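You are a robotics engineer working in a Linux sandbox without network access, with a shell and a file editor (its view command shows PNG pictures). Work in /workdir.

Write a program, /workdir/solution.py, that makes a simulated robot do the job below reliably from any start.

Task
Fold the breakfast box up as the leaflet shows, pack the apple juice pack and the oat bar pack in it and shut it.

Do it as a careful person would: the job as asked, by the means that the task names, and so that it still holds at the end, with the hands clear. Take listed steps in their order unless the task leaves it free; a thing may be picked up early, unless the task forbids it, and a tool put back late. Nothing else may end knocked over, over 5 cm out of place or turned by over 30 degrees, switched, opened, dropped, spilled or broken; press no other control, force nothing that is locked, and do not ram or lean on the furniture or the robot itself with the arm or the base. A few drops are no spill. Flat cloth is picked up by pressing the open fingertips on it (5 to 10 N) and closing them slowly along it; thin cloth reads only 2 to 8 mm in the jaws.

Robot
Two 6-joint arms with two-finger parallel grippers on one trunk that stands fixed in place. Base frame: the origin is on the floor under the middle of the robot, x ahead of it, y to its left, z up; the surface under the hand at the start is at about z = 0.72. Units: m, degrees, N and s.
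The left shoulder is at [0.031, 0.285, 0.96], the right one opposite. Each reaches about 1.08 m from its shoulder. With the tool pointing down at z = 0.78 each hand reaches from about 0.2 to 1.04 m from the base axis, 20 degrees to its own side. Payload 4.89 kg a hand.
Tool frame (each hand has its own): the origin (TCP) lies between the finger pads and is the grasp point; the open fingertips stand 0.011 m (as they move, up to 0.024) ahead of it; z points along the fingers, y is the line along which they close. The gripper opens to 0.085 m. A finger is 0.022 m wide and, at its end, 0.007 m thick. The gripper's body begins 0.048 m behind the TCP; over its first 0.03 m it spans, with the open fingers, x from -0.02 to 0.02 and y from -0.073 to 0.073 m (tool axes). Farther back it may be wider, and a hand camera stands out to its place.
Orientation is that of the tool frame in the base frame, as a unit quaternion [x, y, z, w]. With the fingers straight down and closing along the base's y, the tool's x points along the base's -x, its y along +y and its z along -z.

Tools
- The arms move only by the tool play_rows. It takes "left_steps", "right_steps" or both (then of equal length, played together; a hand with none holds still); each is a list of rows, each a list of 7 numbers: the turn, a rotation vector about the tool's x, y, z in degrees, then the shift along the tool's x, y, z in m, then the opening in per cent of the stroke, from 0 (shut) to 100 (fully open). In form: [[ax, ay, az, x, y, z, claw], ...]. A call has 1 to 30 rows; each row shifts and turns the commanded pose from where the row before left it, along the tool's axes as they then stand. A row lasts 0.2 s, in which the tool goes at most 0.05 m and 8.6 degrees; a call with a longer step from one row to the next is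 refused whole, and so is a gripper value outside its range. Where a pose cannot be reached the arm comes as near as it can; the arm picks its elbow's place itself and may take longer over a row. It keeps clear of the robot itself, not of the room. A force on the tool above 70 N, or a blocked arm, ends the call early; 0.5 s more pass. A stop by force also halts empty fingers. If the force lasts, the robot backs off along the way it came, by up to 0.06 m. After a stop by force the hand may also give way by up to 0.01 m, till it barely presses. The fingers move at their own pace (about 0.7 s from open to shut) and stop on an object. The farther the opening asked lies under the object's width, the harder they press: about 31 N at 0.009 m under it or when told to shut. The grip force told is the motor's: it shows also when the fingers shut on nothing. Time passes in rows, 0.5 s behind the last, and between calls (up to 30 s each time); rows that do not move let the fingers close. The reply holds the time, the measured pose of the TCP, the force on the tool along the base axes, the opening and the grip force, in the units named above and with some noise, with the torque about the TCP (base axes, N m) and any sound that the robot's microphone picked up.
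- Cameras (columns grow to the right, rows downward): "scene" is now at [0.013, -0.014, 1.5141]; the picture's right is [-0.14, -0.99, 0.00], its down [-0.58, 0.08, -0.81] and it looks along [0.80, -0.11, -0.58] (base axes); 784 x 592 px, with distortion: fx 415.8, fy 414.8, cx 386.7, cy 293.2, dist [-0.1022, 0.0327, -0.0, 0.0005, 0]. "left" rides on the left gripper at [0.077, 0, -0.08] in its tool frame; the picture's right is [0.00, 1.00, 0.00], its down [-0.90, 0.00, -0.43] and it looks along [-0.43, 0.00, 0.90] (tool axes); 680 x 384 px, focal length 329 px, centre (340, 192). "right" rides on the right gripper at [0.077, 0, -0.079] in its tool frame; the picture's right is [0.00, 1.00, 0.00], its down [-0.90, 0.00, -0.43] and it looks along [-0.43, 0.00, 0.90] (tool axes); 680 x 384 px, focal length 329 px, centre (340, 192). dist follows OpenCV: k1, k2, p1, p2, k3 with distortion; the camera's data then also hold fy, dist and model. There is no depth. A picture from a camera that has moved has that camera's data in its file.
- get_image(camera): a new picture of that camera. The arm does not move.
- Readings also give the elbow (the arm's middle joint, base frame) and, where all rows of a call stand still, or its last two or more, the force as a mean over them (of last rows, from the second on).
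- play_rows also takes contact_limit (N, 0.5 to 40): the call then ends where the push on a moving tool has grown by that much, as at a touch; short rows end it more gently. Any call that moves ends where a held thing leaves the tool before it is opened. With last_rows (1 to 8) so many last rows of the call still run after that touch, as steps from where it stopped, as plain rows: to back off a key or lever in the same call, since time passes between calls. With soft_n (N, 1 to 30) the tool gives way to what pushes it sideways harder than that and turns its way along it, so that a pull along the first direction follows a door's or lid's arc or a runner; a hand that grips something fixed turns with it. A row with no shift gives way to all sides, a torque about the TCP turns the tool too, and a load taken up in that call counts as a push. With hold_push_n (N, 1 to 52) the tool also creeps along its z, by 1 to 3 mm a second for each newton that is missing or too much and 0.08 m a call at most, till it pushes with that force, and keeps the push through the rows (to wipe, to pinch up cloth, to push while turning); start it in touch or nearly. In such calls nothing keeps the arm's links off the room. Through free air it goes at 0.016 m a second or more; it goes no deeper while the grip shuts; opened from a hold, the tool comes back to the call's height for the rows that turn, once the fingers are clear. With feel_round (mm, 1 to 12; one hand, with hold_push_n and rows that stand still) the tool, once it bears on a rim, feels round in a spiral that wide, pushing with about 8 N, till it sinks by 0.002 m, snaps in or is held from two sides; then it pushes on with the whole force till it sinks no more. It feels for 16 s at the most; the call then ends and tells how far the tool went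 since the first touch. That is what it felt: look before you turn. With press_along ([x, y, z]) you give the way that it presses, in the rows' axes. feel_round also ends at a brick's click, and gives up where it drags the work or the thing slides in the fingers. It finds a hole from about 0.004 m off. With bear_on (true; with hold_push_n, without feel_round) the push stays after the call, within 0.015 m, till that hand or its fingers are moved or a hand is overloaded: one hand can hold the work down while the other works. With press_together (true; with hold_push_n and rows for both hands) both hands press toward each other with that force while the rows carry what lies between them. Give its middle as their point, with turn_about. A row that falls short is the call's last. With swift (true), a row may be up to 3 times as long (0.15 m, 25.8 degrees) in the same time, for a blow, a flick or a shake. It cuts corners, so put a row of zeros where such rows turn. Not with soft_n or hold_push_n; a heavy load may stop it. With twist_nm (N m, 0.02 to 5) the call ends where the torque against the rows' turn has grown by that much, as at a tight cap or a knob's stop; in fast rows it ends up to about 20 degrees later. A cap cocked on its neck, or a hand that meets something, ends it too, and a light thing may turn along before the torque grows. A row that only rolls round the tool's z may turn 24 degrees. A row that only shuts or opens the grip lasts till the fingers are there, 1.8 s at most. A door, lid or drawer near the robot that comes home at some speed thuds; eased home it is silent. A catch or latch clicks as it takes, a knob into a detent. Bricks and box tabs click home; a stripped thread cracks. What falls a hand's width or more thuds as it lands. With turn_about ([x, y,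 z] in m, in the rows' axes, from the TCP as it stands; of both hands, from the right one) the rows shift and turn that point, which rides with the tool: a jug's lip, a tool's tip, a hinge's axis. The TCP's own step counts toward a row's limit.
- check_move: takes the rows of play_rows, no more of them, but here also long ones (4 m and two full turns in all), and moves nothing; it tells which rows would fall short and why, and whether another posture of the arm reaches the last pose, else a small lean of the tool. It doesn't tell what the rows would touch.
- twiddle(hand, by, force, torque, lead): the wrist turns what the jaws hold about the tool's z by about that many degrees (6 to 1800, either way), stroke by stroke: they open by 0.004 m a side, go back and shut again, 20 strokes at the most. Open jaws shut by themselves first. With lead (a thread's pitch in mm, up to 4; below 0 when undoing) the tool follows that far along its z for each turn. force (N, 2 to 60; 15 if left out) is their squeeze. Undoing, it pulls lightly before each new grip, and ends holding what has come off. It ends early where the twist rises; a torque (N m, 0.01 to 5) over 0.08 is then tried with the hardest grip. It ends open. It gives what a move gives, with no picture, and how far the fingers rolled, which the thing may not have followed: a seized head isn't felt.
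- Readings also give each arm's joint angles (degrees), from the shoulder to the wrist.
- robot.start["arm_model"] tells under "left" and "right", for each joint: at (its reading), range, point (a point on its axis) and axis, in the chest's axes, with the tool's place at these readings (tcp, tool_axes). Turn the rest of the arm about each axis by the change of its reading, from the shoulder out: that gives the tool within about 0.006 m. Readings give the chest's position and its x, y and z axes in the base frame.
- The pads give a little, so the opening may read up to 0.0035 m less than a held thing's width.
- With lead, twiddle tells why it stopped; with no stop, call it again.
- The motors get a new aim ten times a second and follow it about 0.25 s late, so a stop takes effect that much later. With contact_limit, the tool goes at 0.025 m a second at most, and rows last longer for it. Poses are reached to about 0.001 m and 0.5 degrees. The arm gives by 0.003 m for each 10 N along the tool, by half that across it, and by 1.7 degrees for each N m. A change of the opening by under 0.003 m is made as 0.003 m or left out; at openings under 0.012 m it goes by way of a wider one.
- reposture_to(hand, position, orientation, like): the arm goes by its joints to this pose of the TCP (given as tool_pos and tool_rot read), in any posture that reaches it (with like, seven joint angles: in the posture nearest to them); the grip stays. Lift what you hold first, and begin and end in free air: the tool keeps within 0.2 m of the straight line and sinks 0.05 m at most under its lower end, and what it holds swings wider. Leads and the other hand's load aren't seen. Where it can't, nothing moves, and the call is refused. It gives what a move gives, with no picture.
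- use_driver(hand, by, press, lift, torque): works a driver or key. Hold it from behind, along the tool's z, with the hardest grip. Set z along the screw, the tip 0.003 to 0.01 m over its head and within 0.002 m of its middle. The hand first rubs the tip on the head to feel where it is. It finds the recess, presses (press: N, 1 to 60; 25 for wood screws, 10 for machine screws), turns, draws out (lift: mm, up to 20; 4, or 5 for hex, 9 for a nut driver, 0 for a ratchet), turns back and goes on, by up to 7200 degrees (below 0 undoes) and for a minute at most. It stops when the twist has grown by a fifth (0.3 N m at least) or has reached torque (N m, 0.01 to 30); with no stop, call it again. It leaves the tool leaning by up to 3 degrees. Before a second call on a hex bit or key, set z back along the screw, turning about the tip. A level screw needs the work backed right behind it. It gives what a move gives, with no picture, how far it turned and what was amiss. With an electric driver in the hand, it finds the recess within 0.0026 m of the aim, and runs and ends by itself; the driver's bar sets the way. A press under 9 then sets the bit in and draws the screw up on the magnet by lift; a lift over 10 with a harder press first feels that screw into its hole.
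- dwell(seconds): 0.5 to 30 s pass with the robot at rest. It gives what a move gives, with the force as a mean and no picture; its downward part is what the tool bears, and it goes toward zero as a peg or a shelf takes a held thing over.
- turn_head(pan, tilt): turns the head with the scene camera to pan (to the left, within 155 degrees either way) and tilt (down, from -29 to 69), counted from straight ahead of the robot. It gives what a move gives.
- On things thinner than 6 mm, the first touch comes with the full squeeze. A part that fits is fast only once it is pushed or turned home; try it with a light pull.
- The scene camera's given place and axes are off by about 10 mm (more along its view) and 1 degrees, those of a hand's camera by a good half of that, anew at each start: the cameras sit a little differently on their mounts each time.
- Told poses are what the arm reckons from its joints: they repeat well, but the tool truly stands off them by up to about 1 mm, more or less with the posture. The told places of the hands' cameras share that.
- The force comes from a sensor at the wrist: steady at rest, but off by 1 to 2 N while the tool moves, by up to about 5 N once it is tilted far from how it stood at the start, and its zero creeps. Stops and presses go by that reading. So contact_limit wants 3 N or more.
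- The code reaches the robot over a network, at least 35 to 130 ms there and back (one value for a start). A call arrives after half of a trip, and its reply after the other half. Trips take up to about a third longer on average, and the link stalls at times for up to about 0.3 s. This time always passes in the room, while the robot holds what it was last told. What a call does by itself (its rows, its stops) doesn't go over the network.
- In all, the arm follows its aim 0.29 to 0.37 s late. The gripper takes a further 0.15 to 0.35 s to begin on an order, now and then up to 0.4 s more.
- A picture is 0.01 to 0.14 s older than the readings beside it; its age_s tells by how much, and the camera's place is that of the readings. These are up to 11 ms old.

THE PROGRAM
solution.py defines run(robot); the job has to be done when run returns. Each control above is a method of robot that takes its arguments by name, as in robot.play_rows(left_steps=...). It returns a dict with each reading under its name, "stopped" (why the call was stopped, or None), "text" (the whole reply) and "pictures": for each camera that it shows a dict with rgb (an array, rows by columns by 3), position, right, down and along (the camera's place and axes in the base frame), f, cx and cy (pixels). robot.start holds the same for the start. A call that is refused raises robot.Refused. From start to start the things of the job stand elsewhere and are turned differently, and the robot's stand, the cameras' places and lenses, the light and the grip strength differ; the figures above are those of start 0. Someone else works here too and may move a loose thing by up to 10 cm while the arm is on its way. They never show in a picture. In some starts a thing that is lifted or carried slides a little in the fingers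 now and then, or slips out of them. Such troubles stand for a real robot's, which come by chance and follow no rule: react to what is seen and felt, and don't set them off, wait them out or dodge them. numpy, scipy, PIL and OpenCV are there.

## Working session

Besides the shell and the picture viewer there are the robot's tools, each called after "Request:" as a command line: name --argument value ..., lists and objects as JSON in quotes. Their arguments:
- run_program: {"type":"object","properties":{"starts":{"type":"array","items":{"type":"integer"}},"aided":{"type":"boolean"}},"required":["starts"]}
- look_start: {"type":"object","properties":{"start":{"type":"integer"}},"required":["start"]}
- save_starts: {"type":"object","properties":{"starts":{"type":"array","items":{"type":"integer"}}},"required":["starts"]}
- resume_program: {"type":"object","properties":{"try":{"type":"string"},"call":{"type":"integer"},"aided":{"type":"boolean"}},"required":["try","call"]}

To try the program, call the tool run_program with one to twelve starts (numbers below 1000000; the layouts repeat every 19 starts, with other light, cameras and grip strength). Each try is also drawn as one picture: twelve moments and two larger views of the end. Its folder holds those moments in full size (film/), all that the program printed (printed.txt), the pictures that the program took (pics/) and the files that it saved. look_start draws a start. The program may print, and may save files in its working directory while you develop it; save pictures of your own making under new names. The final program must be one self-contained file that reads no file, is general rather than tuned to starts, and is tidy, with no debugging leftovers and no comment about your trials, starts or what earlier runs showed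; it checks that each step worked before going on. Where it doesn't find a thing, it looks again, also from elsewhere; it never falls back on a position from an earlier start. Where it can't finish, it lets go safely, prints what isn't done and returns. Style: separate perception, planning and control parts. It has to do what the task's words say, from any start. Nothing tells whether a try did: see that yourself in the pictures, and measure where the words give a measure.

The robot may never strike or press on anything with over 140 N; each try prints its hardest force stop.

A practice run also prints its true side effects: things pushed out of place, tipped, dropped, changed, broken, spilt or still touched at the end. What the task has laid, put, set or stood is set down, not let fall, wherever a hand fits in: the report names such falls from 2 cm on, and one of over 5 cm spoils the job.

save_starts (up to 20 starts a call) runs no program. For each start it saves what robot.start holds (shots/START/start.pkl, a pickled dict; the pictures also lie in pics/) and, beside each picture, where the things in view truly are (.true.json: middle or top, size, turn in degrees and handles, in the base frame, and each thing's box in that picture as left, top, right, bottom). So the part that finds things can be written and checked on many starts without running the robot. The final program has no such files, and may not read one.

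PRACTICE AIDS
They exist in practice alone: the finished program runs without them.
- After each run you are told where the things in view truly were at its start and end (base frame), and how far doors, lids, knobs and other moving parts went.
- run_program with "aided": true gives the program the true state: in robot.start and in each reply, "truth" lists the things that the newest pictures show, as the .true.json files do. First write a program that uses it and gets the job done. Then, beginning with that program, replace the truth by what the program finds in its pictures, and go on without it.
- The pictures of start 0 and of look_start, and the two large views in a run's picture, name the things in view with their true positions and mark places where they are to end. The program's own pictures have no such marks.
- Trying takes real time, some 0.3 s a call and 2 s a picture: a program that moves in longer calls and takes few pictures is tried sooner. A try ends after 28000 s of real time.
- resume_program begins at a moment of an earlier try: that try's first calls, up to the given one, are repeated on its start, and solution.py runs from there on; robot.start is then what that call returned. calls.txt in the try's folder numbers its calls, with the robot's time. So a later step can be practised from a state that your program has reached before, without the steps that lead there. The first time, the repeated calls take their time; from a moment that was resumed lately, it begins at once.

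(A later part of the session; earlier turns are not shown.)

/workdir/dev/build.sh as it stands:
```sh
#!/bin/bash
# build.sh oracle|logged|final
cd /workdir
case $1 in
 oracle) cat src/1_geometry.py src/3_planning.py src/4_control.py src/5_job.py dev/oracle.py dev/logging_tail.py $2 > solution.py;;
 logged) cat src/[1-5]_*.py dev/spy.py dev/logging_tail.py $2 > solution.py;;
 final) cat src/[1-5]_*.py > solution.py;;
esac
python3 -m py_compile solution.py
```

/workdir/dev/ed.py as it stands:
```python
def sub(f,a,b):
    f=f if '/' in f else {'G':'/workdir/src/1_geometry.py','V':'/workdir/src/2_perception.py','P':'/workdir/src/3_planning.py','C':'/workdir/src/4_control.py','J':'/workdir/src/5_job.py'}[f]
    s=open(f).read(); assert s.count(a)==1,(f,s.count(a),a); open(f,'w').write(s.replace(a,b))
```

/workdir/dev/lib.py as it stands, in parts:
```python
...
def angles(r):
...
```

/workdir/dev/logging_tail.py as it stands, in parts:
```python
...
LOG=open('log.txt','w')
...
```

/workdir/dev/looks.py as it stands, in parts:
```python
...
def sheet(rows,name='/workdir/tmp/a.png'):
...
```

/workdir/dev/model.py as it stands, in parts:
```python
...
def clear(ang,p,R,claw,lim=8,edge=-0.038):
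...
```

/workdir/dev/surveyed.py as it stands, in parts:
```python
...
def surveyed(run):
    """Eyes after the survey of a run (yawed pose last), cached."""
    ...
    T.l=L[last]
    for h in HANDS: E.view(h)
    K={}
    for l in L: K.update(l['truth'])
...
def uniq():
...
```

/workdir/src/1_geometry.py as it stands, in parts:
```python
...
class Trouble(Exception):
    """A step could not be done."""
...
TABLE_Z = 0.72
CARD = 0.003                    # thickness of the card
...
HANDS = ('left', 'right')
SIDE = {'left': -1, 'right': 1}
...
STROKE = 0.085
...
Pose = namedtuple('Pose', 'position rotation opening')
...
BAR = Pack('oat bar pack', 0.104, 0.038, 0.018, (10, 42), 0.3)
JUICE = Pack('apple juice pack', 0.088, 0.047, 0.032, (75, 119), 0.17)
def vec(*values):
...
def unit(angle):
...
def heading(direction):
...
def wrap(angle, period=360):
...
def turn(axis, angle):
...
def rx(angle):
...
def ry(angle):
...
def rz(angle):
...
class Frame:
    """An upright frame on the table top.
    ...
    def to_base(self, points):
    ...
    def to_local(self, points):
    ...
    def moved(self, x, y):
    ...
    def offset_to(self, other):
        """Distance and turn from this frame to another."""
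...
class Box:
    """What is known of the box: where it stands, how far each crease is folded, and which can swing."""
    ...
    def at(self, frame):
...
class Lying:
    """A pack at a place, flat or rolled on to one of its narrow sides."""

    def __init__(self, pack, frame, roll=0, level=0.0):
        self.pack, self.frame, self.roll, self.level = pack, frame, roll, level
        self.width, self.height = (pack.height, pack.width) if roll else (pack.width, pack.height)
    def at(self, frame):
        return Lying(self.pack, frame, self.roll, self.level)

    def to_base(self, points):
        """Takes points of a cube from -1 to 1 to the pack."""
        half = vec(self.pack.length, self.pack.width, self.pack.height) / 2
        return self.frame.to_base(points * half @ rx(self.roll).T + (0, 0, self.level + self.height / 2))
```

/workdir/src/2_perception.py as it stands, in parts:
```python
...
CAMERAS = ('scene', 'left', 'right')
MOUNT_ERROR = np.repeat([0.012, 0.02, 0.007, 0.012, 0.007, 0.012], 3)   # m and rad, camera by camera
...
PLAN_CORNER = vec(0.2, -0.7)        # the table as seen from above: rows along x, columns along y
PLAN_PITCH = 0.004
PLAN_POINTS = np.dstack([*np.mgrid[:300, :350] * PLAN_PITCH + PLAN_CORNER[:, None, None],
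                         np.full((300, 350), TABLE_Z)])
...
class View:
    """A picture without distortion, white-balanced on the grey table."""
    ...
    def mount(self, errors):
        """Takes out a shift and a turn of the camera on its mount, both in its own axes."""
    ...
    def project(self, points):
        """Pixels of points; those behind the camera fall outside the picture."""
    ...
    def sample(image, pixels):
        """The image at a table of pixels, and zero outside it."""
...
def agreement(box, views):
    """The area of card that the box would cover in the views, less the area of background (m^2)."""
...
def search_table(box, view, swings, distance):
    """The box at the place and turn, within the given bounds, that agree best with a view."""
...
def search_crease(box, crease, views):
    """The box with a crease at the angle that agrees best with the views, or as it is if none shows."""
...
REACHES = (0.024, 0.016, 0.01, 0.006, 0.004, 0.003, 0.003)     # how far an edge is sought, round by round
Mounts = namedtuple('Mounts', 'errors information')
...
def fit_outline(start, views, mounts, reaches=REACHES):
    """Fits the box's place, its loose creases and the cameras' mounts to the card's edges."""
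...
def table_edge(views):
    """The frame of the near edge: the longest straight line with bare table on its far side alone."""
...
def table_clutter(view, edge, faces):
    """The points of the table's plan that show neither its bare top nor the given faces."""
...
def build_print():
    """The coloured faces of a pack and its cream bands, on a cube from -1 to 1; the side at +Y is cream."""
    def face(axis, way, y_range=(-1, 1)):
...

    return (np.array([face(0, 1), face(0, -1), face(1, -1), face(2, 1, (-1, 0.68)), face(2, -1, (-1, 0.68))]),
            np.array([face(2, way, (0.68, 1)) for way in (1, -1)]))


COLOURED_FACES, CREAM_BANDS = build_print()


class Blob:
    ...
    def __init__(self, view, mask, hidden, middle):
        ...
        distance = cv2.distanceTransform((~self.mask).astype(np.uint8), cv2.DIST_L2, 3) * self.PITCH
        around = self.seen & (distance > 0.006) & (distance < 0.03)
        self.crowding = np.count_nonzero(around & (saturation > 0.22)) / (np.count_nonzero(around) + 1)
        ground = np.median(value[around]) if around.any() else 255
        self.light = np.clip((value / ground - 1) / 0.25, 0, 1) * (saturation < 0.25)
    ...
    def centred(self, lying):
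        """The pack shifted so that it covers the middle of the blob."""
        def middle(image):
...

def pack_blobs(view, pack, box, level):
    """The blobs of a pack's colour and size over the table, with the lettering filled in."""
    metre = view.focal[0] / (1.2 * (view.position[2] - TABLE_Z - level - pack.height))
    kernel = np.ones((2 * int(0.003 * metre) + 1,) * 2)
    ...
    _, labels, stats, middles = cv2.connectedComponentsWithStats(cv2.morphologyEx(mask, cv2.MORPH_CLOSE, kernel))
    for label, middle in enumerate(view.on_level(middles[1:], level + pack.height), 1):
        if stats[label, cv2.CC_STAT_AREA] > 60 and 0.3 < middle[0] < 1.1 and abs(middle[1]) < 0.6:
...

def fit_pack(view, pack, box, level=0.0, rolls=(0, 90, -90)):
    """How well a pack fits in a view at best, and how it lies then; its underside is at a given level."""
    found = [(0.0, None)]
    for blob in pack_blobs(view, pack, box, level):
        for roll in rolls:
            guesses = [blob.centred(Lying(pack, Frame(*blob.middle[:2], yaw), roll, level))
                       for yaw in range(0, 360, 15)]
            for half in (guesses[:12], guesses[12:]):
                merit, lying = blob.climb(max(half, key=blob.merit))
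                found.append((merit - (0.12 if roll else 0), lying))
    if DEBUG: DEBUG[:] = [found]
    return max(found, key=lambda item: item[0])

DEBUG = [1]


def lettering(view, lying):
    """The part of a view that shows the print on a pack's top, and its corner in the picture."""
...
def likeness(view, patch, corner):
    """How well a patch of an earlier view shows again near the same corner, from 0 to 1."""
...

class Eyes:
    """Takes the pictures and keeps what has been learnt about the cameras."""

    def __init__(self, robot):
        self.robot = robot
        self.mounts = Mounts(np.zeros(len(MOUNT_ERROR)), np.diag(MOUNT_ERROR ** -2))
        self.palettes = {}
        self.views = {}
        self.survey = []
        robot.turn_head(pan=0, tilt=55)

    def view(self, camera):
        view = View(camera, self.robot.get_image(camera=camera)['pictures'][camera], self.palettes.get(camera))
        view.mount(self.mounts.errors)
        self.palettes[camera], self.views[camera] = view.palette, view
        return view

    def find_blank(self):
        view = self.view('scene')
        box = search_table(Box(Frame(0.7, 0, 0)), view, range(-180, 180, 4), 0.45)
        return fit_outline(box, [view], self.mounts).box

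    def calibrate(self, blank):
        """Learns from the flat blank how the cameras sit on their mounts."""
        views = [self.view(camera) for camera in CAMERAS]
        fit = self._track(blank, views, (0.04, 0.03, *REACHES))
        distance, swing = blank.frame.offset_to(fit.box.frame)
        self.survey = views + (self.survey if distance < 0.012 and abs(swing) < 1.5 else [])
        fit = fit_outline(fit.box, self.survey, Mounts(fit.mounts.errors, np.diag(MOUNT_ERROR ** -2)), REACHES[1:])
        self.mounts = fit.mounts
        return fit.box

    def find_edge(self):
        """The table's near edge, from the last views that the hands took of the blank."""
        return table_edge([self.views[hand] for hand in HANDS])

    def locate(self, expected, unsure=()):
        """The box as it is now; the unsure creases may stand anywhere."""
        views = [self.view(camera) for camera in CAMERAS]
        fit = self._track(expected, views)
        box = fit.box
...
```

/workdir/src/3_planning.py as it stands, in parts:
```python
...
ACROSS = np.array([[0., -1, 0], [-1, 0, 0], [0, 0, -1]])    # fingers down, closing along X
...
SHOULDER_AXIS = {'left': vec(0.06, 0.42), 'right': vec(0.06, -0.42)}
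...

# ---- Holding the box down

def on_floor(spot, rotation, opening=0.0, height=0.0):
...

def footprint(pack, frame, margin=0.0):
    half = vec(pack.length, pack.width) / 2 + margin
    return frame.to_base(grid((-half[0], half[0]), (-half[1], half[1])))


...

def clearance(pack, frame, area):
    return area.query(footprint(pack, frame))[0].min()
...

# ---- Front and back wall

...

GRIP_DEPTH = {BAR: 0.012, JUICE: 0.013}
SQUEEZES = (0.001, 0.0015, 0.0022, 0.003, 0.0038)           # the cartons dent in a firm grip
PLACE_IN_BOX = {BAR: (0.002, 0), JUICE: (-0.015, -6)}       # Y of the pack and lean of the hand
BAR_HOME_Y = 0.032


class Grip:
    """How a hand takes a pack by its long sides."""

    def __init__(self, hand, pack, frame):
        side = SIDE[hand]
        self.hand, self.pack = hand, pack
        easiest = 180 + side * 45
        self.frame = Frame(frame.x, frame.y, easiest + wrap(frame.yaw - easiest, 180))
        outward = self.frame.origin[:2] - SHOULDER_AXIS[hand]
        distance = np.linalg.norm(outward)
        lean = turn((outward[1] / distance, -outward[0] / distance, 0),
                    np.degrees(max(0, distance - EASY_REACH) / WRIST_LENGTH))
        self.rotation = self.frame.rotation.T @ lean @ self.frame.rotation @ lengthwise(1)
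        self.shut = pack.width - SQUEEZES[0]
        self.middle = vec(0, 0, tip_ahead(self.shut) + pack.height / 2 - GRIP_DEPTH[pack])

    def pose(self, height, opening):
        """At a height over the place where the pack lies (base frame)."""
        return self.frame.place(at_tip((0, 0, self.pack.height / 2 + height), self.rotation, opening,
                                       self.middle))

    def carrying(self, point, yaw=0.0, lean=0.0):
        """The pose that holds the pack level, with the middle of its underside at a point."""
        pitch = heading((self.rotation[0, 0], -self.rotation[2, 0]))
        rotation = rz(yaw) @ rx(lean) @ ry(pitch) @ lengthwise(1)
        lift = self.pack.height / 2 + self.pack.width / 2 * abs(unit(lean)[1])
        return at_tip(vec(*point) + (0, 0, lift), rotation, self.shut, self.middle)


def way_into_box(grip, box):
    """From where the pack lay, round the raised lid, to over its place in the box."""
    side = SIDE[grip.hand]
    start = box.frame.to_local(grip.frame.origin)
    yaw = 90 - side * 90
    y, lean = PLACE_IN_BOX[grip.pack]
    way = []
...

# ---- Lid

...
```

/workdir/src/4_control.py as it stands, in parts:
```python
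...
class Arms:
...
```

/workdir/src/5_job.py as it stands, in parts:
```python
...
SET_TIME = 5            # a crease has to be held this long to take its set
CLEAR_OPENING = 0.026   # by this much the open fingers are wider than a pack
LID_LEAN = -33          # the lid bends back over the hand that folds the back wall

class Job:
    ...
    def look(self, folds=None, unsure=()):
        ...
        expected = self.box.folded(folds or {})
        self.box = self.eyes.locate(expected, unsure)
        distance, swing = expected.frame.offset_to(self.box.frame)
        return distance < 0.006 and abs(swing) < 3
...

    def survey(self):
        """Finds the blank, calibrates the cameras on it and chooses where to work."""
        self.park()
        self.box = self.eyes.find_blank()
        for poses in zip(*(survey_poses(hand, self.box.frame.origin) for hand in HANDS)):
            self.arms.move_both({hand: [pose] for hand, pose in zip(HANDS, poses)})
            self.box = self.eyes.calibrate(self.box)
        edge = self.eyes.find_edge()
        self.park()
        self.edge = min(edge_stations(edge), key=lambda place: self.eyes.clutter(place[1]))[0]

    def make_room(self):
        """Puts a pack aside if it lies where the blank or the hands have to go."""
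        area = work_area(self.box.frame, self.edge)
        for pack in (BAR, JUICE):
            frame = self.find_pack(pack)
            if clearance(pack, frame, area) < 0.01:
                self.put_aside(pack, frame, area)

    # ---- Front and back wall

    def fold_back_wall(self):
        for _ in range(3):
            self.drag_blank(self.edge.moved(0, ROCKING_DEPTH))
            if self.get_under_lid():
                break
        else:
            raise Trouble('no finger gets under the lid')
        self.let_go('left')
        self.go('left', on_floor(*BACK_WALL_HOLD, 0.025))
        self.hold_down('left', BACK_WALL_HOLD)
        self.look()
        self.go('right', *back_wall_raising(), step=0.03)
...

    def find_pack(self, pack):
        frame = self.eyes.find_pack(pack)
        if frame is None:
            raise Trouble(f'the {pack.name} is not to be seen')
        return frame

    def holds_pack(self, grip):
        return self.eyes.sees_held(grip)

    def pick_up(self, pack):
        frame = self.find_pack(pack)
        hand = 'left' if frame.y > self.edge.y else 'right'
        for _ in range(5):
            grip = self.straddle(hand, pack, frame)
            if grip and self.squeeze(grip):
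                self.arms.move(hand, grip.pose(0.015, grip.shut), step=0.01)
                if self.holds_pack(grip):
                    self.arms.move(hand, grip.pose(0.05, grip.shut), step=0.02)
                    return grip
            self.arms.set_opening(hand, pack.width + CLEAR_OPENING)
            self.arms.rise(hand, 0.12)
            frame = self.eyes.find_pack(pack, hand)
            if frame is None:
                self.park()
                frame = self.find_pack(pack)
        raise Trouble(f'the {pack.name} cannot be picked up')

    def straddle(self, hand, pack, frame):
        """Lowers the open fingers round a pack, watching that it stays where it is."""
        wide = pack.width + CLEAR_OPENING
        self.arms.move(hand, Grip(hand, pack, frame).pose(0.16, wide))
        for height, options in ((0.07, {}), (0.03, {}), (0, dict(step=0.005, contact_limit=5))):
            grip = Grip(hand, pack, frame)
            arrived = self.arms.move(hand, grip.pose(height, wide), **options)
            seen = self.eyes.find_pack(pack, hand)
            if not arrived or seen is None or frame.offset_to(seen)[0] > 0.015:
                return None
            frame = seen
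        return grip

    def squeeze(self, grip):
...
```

View /workdir/tmp/a.png

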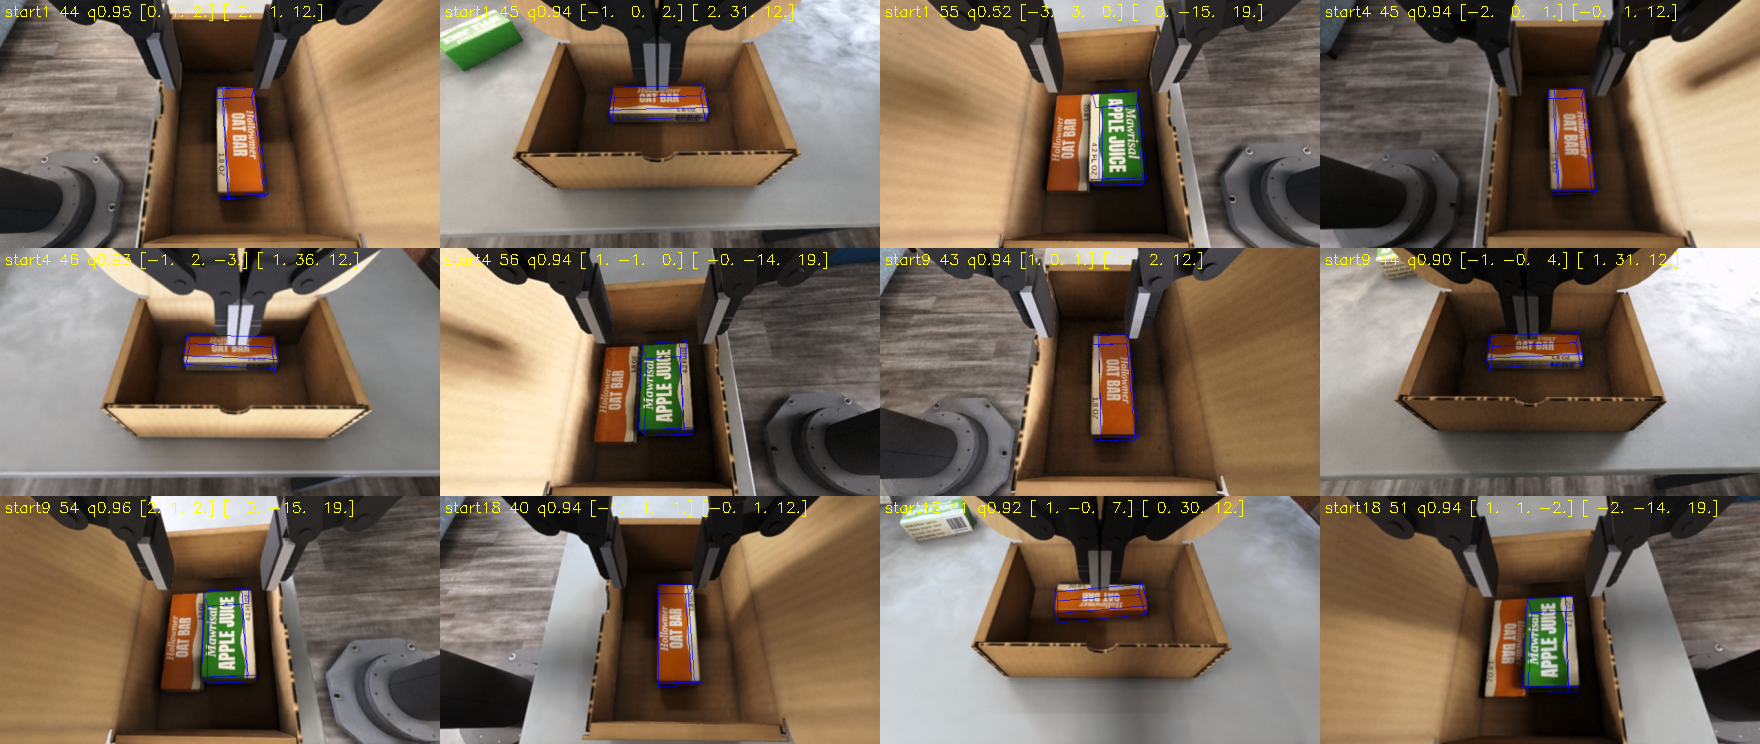

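```bash
cd /workdir/dev && python3 - <<'E'
from ed import sub
sub('V','''        around = self.seen & (distance > 0.006) & (distance < 0.03)
        self.crowding = np.count_nonzero(around & (saturation > 0.22)) / (np.count_nonzero(around) + 1)
''','''        ring = (distance > 0.006) & (distance < 0.03)
        around = ring & self.seen
        self.crowding = np.count_nonzero(around & (saturation > 0.22)) / (np.count_nonzero(ring) + 1)
''')
sub('V','''def fit_pack(view, pack, box, level=0.0, rolls=(0, 90, -90)):
    """How well a pack fits in a view at best, and how it lies then; its underside is at a given level."""
    found = [(0.0, None)]
    for blob in pack_blobs(view, pack, box, level):
        for roll in rolls:
            guesses = [blob.centred(Lying(pack, Frame(*blob.middle[:2], yaw), roll, level))
                       for yaw in range(0, 360, 15)]
''','''def fit_pack(view, pack, box):
    """How well a pack fits in a view at best, and how it lies then."""
    found = [(0.0, None)]
    for blob in pack_blobs(view, pack, box):
        for roll in (0, 90, -90):
            guesses = [blob.centred(Lying(pack, Frame(*blob.middle[:2], yaw), roll)) for yaw in range(0, 360, 15)]
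''')
sub('V',"def pack_blobs(view, pack, box, level):","def pack_blobs(view, pack, box):")
sub('V',"TABLE_Z - level - pack.height","TABLE_Z - pack.height")
sub('V',"middles[1:], level + pack.height","middles[1:], pack.height")
sub('V',"    if DEBUG: DEBUG[:] = [found]\n","")
sub('V',"\nDEBUG = [1]\n","")
sub('G','''    def __init__(self, pack, frame, roll=0, level=0.0):
        self.pack, self.frame, self.roll, self.level = pack, frame, roll, level''','''    def __init__(self, pack, frame, roll=0):
        self.pack, self.frame, self.roll = pack, frame, roll''')
sub('G',"Lying(self.pack, frame, self.roll, self.level)","Lying(self.pack, frame, self.roll)")
sub('G',"(0, 0, self.level + self.height / 2)","(0, 0, self.height / 2)")
sub('V','''    return (np.array([face(0, 1), face(0, -1), face(1, -1), face(2, 1, (-1, 0.68)), face(2, -1, (-1, 0.68))]),
            np.array([face(2, way, (0.68, 1)) for way in (1, -1)]))


COLOURED_FACES, CREAM_BANDS = build_print()
''','''    return (np.array([face(axis, way) for axis in range(3) for way in (1, -1)]),
            np.array([face(0, 1), face(0, -1), face(1, -1), face(2, 1, (-1, 0.68)), face(2, -1, (-1, 0.68))]),
            np.array([face(2, way, (0.68, 1)) for way in (1, -1)]))


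PACK_FACES, COLOURED_FACES, CREAM_BANDS = build_print()
''')
sub('V','"""The coloured faces of a pack and its cream bands, on a cube from -1 to 1; the side at +Y is cream."""','"""All faces of a pack, the coloured ones, and the cream bands beside its one cream side, on a cube."""')
s=open('/workdir/src/2_perception.py').read()
s=s[:s.index('class Eyes:')]+'''class Eyes:
    """Takes the pictures and keeps what has been learnt about the cameras."""

    def __init__(self, robot):
        self.robot = robot
        self.mounts = Mounts(np.zeros(len(MOUNT_ERROR)), np.diag(MOUNT_ERROR ** -2))
        self.palettes = {}
        self.survey = []
        self.held_print = None

    def view(self, camera):
        view = View(camera, self.robot.get_image(camera=camera)['pictures'][camera], self.palettes.get(camera))
        view.mount(self.mounts.errors)
        self.palettes[camera] = view.palette
        return view

    def find_blank(self):
        for pan in (0, -20, 20):
            self.robot.turn_head(pan=pan, tilt=55)
            self.palettes.clear()
            view = self.view('scene')
            fit = fit_outline(search_table(Box(Frame(0.7, 0, 0)), view, range(-180, 180, 4), 0.45), [view], self.mounts)
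            if fit.support > 200:
                return fit.box
        raise Trouble('the flat blank is not to be seen')

    def calibrate(self, blank):
        """Learns how the cameras sit on their mounts, from all views of the blank since it last moved."""
        views = [self.view(camera) for camera in CAMERAS]
        fit = self._track(blank, views, (0.04, 0.03, *REACHES))
        distance, swing = blank.frame.offset_to(fit.box.frame)
        self.survey = views + (self.survey if distance < 0.012 and abs(swing) < 1.5 else [])
        fit = fit_outline(fit.box, self.survey, Mounts(fit.mounts.errors, np.diag(MOUNT_ERROR ** -2)), REACHES[1:])
        self.mounts = fit.mounts
        return fit.box

    def find_edge(self):
        return table_edge([self.view(hand) for hand in HANDS])

    def find_clutter(self, edge, box, packs):
        faces = box.faces() + [face for lying in packs for face in lying.to_base(PACK_FACES)]
        return cKDTree(table_clutter(self.view('scene'), edge, faces))

    def locate(self, expected, unsure=()):
        """The box as it is now, or None; the unsure creases may stand anywhere."""
        views = [self.view(camera) for camera in CAMERAS]
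        fit = self._track(expected, views)
        box = fit.box
        for crease in unsure:
            box = search_crease(box, crease, views)
        if box.angles != fit.box.angles:
            fit = fit_outline(box, views, self.mounts)
        return fit.box if fit.support > 40 else None

    def _track(self, expected, views, reaches=REACHES):
        fits = [fit_outline(expected, views, self.mounts, reaches)]
        elsewhere = search_table(expected, views[0], range(-36, 37, 6), 0.14)
        distance, swing = fits[0].box.frame.offset_to(elsewhere.frame)
        if distance > 0.008 or abs(swing) > 5:
            fits.append(fit_outline(elsewhere, views, self.mounts, reaches))
        return max(fits, key=lambda fit: agreement(fit.box, views))

    def find_pack(self, pack, box, cameras):
        """How a pack lies, or None."""
        merit, lying = max((fit_pack(self.view(camera), pack, box) for camera in cameras), key=lambda fit: fit[0])
        return lying if merit > 0.74 else None

    def memorise(self, hand, lying):
        """Notes how the pack between the fingers looks."""
        self.held_print = lettering(self.view(hand), lying)

    def sees_held(self, hand):
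        return likeness(self.view(hand), *self.held_print) > 0.62
'''
open('/workdir/src/2_perception.py','w').write(s)

# planning
sub('P','''# ---- Holding the box down
''','''def search_poses(x):
    """Views of the table for both hands, from high enough to clear the raised lid (base frame)."""
    for ahead, aside, yaw in ((0.08, 0.3, 0), (0.2, 0.3, 60), (0.1, 0.12, 0)):
        yield {hand: [Pose(vec(x + ahead, -side * aside, 1.01), rz(side * yaw - 90) @ ACROSS, STROKE)]
               for hand, side in SIDE.items()}


# ---- Holding the box down
''')
sub('P','''def footprint(pack, frame, margin=0.0):
    half = vec(pack.length, pack.width) / 2 + margin
    return frame.to_base(grid((-half[0], half[0]), (-half[1], half[1])))
''','''def footprint(lying):
    return lying.frame.to_base(grid((-lying.pack.length / 2, lying.pack.length / 2),
                                    (-lying.width / 2, lying.width / 2)))
''')
s=open('/workdir/src/3_planning.py').read()
a=s.index('def clearance('); b=s.index('# ---- Front and back wall')
s=s[:a]+'''def clearance(lying, area):
    return area.query(footprint(lying))[0].min()


def best_station(edge, clutter):
    """The place along the edge, near the robot's middle, that leaves the hands the most room."""
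    def crowding(station):
        room = station.to_base(grid((-0.29, 0.29), (0.02, 0.2)))
        return np.count_nonzero(clutter.query(room)[0] < 0.004) // 6

    return min((edge.moved(shift, 0) for shift in (0, 0.02, -0.02, 0.04, -0.04, 0.06, -0.06)), key=crowding)


def spare_place(lying, edge, area, clutter):
    """A free place nearby for a pack that is in the way."""
    def cost(place):
        lack = max(0.03 - clearance(place, area), 0.05 - clearance(place, clutter), 0)
        return lack + 0.05 * lying.frame.offset_to(place.frame)[0]

    side = np.sign(edge.to_local(lying.frame.origin)[0])
    spots = edge.to_base(grid((0.16, 0.44), (0.08, 0.44), 0.015) * (side, 1, 1))
    place = min((lying.at(Frame(x, y, lying.frame.yaw)) for x, y, _ in spots), key=cost)
    if clearance(place, area) < 0.005 or clearance(place, clutter) < 0.025:
        raise Trouble(f'there is no free place for the {lying.pack.name}')
    return place.frame


'''+s[b:]
a=s.index('GRIP_DEPTH = '); b=s.index('def way_into_box')
s=s[:a]+'''SQUEEZES = (0.001, 0.0015, 0.0022, 0.003, 0.0038)           # the cartons dent in a firm grip
PLACE_IN_BOX = {BAR: (0.002, 0), JUICE: (-0.015, -6)}       # Y of the pack and lean of the hand


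class Grip:
    """How a hand takes a pack by its long sides."""

    def __init__(self, hand, lying):
        self.hand, self.lying = hand, lying
        easiest = 180 + SIDE[hand] * 45
        self.frame = Frame(lying.frame.x, lying.frame.y, easiest + wrap(lying.frame.yaw - easiest, 180))
        outward = self.frame.origin[:2] - SHOULDER_AXIS[hand]
        distance = np.linalg.norm(outward)
        lean = turn((outward[1] / distance, -outward[0] / distance, 0),
                    np.degrees(max(0, distance - EASY_REACH) / WRIST_LENGTH))
        self.rotation = self.frame.rotation.T @ lean @ self.frame.rotation @ lengthwise(1)
        self.wide, self.loose, self.shut = lying.width + vec(0.026, 0.005, -SQUEEZES[0])
        depth = min(0.013, lying.height - 0.006)
        self.middle = vec(0, 0, tip_ahead(self.shut) + lying.height / 2 - depth)

    def pose(self, height, opening):
        """At a height over the place where the pack lies (base frame)."""
        return self.frame.place(at_tip((0, 0, self.lying.height / 2 + height), self.rotation, opening,
                                       self.middle))

    def carrying(self, point, yaw=0.0, lean=0.0):
        """The pose that holds the pack level, with the middle of its underside at a point."""
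        pitch = heading((self.rotation[0, 0], -self.rotation[2, 0]))
        rotation = rz(yaw) @ rx(lean) @ ry(pitch) @ lengthwise(1)
        lift = self.lying.height / 2 + self.lying.width / 2 * abs(unit(lean)[1])
        return at_tip(vec(*point) + (0, 0, lift), rotation, self.shut, self.middle)


def lies_in(lying, box):
    return bool(np.all(abs(box.frame.to_local(footprint(lying))[:, :2]) < (0.092, 0.064)))


'''+s[b:]
s=s.replace("y, lean = PLACE_IN_BOX[grip.pack]","lean = PLACE_IN_BOX[grip.lying.pack][1]")
open('/workdir/src/3_planning.py','w').write(s)

# job
sub('J',"CLEAR_OPENING = 0.026   # by this much the open fingers are wider than a pack\n","")
sub('J','''        self.box = self.eyes.locate(expected, unsure)
''','''        self.box = self.eyes.locate(expected, unsure) or self.eyes.locate(expected, unsure)
        if self.box is None:
            self.box = expected
            raise Trouble('the box is not to be seen')
''')
s=open('/workdir/src/5_job.py').read()
a=s.index('    def survey(self)'); b=s.index('    # ---- Front and back wall')
s=s[:a]+'''    def survey(self):
        """Finds the blank, calibrates the cameras on it and finds the table's edge."""
        self.park()
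        self.box = self.eyes.find_blank()
        for poses in zip(*(survey_poses(hand, self.box.frame.origin) for hand in HANDS)):
            self.arms.move_both({hand: [pose] for hand, pose in zip(HANDS, poses)})
            self.box = self.eyes.calibrate(self.box)
        self.edge = self.eyes.find_edge() or self.search(0.4, self.eyes.find_edge, "table's edge")
        self.park()

    def search(self, x, find, name):
        """Looks for a thing with the hands' cameras, from several places over the table."""
        self.park()
        for poses in search_poses(x):
            self.arms.move_both(poses)
            found = find()
            if found:
                self.park()
                return found
        raise Trouble(f'the {name} is not to be seen')

    def make_room(self):
        """Chooses where to work, and puts a pack aside if it lies where the blank or the hands have to go."""
        packs = [self.find_pack(pack) for pack in (BAR, JUICE)]
        clutter = self.eyes.find_clutter(self.edge, self.box, packs)
        self.edge = best_station(self.edge, clutter)
        area = work_area(self.box.frame, self.edge)
        for lying in packs:
            if clearance(lying, area) < 0.012:
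                self.put_aside(lying, area, clutter)

'''+s[b:]
a=s.index('    def find_pack(self'); b=s.index('    # ---- Lid')
s=s[:a]+'''    def find_pack(self, pack):
        return (self.eyes.find_pack(pack, self.box, ['scene'])
                or self.search(self.edge.x, lambda: self.eyes.find_pack(pack, self.box, HANDS), pack.name))

    def holds_pack(self, hand):
        if self.eyes.sees_held(hand):
            return True
        self.arms.wait(0.5)
        return self.arms.grip_force(hand) > 0.8

    def pick_up(self, lying):
        hand = 'left' if lying.frame.y > self.box.frame.y else 'right'
        for _ in range(6):
            grip = self.straddle(hand, lying)
            if grip and self.squeeze(grip):
                self.eyes.memorise(hand, grip.lying)
                self.arms.move(hand, grip.pose(0.015, grip.shut), step=0.01)
                self.arms.move(hand, grip.pose(0.04, grip.shut), step=0.02)
                if self.holds_pack(hand):
                    return grip
            self.arms.set_opening(hand, Grip(hand, lying).wide)
            self.arms.rise(hand, TABLE_Z + 0.19 - self.arms.aim[hand].position[2])
            seen = self.eyes.find_pack(lying.pack, self.box, [hand])
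            if seen is None:
                self.park()
            lying = seen or self.find_pack(lying.pack)
        raise Trouble(f'the {lying.pack.name} cannot be picked up')

    def straddle(self, hand, lying):
        """Lowers the open fingers round a pack, watching that it stays where it is."""
        for height, leeway, options in ((0.16, 0.03, {}), (0.07, 0.015, {}), (0.03, 0.008, {}),
                                        (0, 0.006, dict(step=0.005, contact_limit=5))):
            grip = Grip(hand, lying)
            arrived = self.arms.move(hand, grip.pose(height, grip.wide), **options)
            lying = self.eyes.find_pack(lying.pack, self.box, [hand])
            if not arrived or lying is None or grip.frame.offset_to(lying.frame)[0] > leeway:
                return None
        return grip

    def squeeze(self, grip):
        """Closes the fingers no further than it takes for them to bear on the pack."""
        for squeeze in SQUEEZES:
            grip.shut = grip.lying.width - squeeze
            self.arms.set_opening(grip.hand, grip.loose)
            self.arms.set_opening(grip.hand, grip.shut)
            if self.arms.grip_force(grip.hand) > 0.55:
                return True
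        return False

    def set_down(self, grip, frame, point, yaw=0.0, lean=0.0):
        """Lowers the pack to a point of a frame and draws the fingers out."""
        def over(height):
            return frame.place(grip.carrying(vec(*point) + (0, 0, height), yaw, lean))

        self.arms.move(grip.hand, over(0.01), step=0.03)
        self.arms.move(grip.hand, over(0.0005), step=0.003, settle=1)
        self.arms.set_opening(grip.hand, grip.loose)
        self.arms.rise(grip.hand, 0.02, step=0.01)

    def put_aside(self, lying, area, clutter):
        for _ in range(4):
            grip = self.pick_up(lying)
            place = spare_place(grip.lying.at(grip.frame), self.edge, area, clutter)
            self.arms.move(grip.hand, place.place(grip.carrying((0, 0, 0.03))), step=0.03)
            self.set_down(grip, place, (0, 0, 0))
            self.park()
            lying = self.find_pack(lying.pack)
            if clearance(lying, area) > 0.002:
                return
        raise Trouble(f'the {lying.pack.name} stays in the way')

    def put_in_box(self, pack):
        """Gives the hand that is then over the box, and how the pack lies in it."""
        y, lean = PLACE_IN_BOX[pack]
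        for _ in range(4):
            grip = self.pick_up(self.find_pack(pack))
            self.look()
            self.reach({grip.hand: way_into_box(grip, self.box)})
            if self.holds_pack(grip.hand):
                yaw = 90 - SIDE[grip.hand] * 90
                self.go(grip.hand, grip.carrying((0, y, 0.075), yaw, lean))
                self.set_down(grip, self.box.frame, (0, y, CARD), yaw, lean)
                self.go(grip.hand, grip.carrying((0, -0.015, 0.095), yaw, lean)._replace(opening=grip.loose), step=0.02)
            lying = self.eyes.find_pack(pack, self.box, [grip.hand])
            if lying and lies_in(lying, self.box):
                return grip.hand, lying
            self.park()
        raise Trouble(f'the {pack.name} keeps slipping out of the fingers')

    def pack_bar(self):
        """The bar goes to the back wall, which leaves room for the fingers that bring the juice."""
        hand, _ = self.put_in_box(BAR)
        self.go(hand, bar_pusher(-0.033, 0.09), bar_pusher(-0.033, 0.009), step=0.03)
        self.go(hand, bar_pusher(0.01, 0.009), step=0.005)
        self.go(hand, bar_pusher(-0.005, 0.012), bar_pusher(-0.02, 0.11))
        self.park()

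    def pack_juice(self):
        self.put_in_box(JUICE)
        self.park()

'''+s[b:]
open('/workdir/src/5_job.py','w').write(s)
E
cat > spy.py <<'E'


# ---------------- DEV ONLY: logs what the eyes find (beside the truth, when aided)
import json, sys
def _name(n): return n.replace('breakfast box ','').replace('lid wing','wing').replace('tuck flap','flap')
LOOKS=[]; CUR=[]
_ab=lambda k:''.join(w[0] for w in k.split())
def _dump(b): return [b.frame.x,b.frame.y,b.frame.yaw,b.angles,list(b.loose)]
class _Spy:
    def __init__(s,r): s.r=r
    def turn_head(s,**k): return s.r.turn_head(**k)
    def get_image(s,camera):
        r=s.r.get_image(camera=camera); rec=CUR[-1]; rec['cams'].append(camera); rec['t']=r['t']
        rec['hands']={h:[r[h+'_tool_pos'],r[h+'_tool_rot'],r[h+'_width']] for h in HANDS}
        t=r.get('truth') or []; t=t if isinstance(t,list) else t['things']
        rec['truth'].update({_name(x['name']):x for x in t}); return r
_e0=Eyes.__init__
Eyes.__init__=lambda s,r:_e0(s,_Spy(r))
def _wrap(name):
    f0=getattr(Eyes,name)
    def f(s,*a):
        rec=dict(kind=name,cams=[],truth={},caller=[sys._getframe(i).f_code.co_name for i in (1,2,3)]); CUR[:]=[rec]; LOOKS.append(rec)
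        for x in a:
            if isinstance(x,Box): rec['prior']=_dump(x)
            if isinstance(x,Pack): rec['pack']=x.name
        if name=='locate': rec['unsure']=list(a[1])
        out=None
        try: out=f0(s,*a); return out
        finally:
            T=rec['truth']; msg=str(out)
            if isinstance(out,Box):
                rec['box']=_dump(out); fr=out.frame; b=T.get('breakfast box')
                msg=f'{fr.x:.4f} {fr.y:.4f} {fr.yaw:.1f} '+(f"err {(fr.x-b['centre'][0])*1e3:.1f} {(fr.y-b['centre'][1])*1e3:.1f} {wrap(fr.yaw-b['yaw']):.1f} " if b else '')
                msg+=' '.join(f"{_ab(k)}={out.angles[k]:.0f}"+(f"/{T[k]['now']:.0f}" if k in T else '') for k in out.loose)
            elif isinstance(out,Lying):
                fr=out.frame; b=T.get(out.pack.name); rec['lying']=[fr.x,fr.y,fr.yaw,out.roll]
                msg=f"{out.pack.name[:3]} {rec['cams']} {fr.x:.4f} {fr.y:.4f} {fr.yaw:.1f} roll {out.roll}"+(f" err {(fr.x-b['centre'][0])*1e3:.1f} {(fr.y-b['centre'][1])*1e3:.1f} {wrap(fr.yaw-b['yaw'],180):.1f}" if b else '')
            elif isinstance(out,Frame): msg=f'{out.x:.4f} {out.yaw:.2f}'
            elif isinstance(out,cKDTree): msg=str(out.n)
            print(f"{rec.get('t',0):.0f} #{len(LOOKS)-1}",name,rec['caller'][1],msg,file=LOG,flush=True); json.dump(LOOKS,open('looks.json','w'))
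    setattr(Eyes,name,f)
for _n in ('find_blank','calibrate','find_edge','find_clutter','locate','find_pack','memorise','sees_held'): _wrap(_n)
E
sed -i "s/if not l\['kind'\]//" surveyed.py
python3 - <<'E'
from ed import sub
sub('/workdir/dev/surveyed.py',"    for h in HANDS: E.view(h)\n","    E.views={h:E.view(h) for h in HANDS}\n")
from surveyed import *
ims=[]
for r in uniq():
    L,T,E,box=surveyed(r); edge=E.find_edge(); T.l=L[0]; packs=[E.find_pack(p,box,['scene']) for p in (BAR,JUICE)]; cl=E.find_clutter(edge,box,packs); v=E.view('scene')
    st=best_station(edge,cl); area=work_area(box.frame,st)
    im=np.clip(v.sample(v.rgb,v.project(PLAN_POINTS)),0,255).astype(np.uint8)
    def paint(P,c,a=0.5):
        ij=np.round((P[:,:2]-PLAN_CORNER)/PLAN_PITCH).astype(int).clip(0,[299,349]); im[ij[:,0],ij[:,1]]=im[ij[:,0],ij[:,1]]*(1-a)+np.array(c)*a
    paint(cl.data,(255,0,255),0.35); paint(area.data,(0,0,255),0.3); lab=f'{r[4:]} y{st.y:.2f}'
    for ly in packs:
        if clearance(ly,area)<0.012:
            pl=ly.at(spare_place(ly,st,area,cl)); paint(footprint(pl),(255,0,0),1); lab+=f' {clearance(pl,area)*1e3:.0f}/{clearance(pl,cl)*1e3:.0f}'
    im=im[::-1,::-1][40:260].copy(); cv2.putText(im,lab,(4,16),0,0.5,(255,255,0),1); ims.append(im)
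sheet([ims[i:i+5] for i in range(0,15,5)])
E
```

```text
(no output)
```

View /workdir/tmp/a.png

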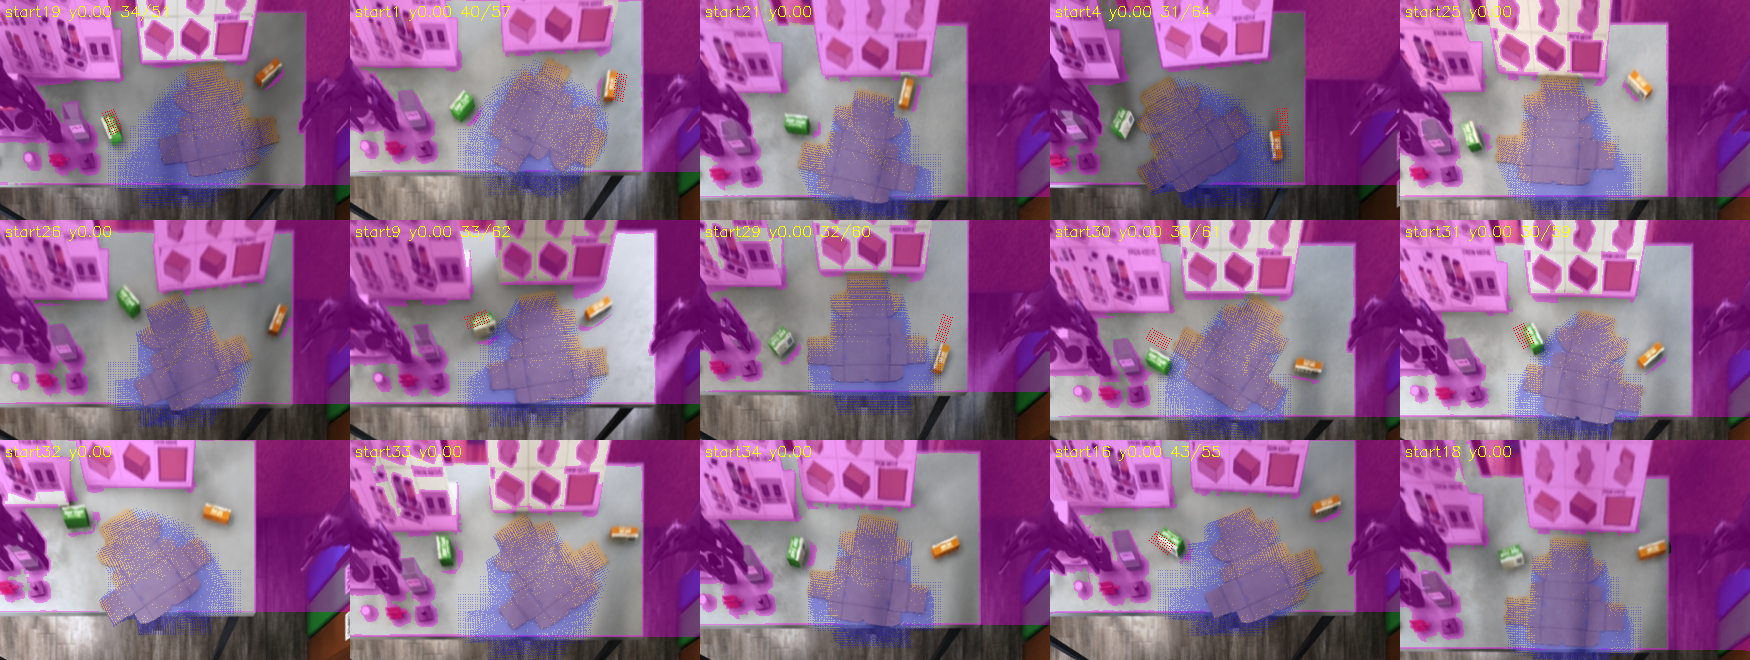

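```bash
cd /workdir && bash dev/build.sh logged && python3 -m pyflakes solution.py 2>&1 | head
```

```text
python3.13: No module named pyflakes
```

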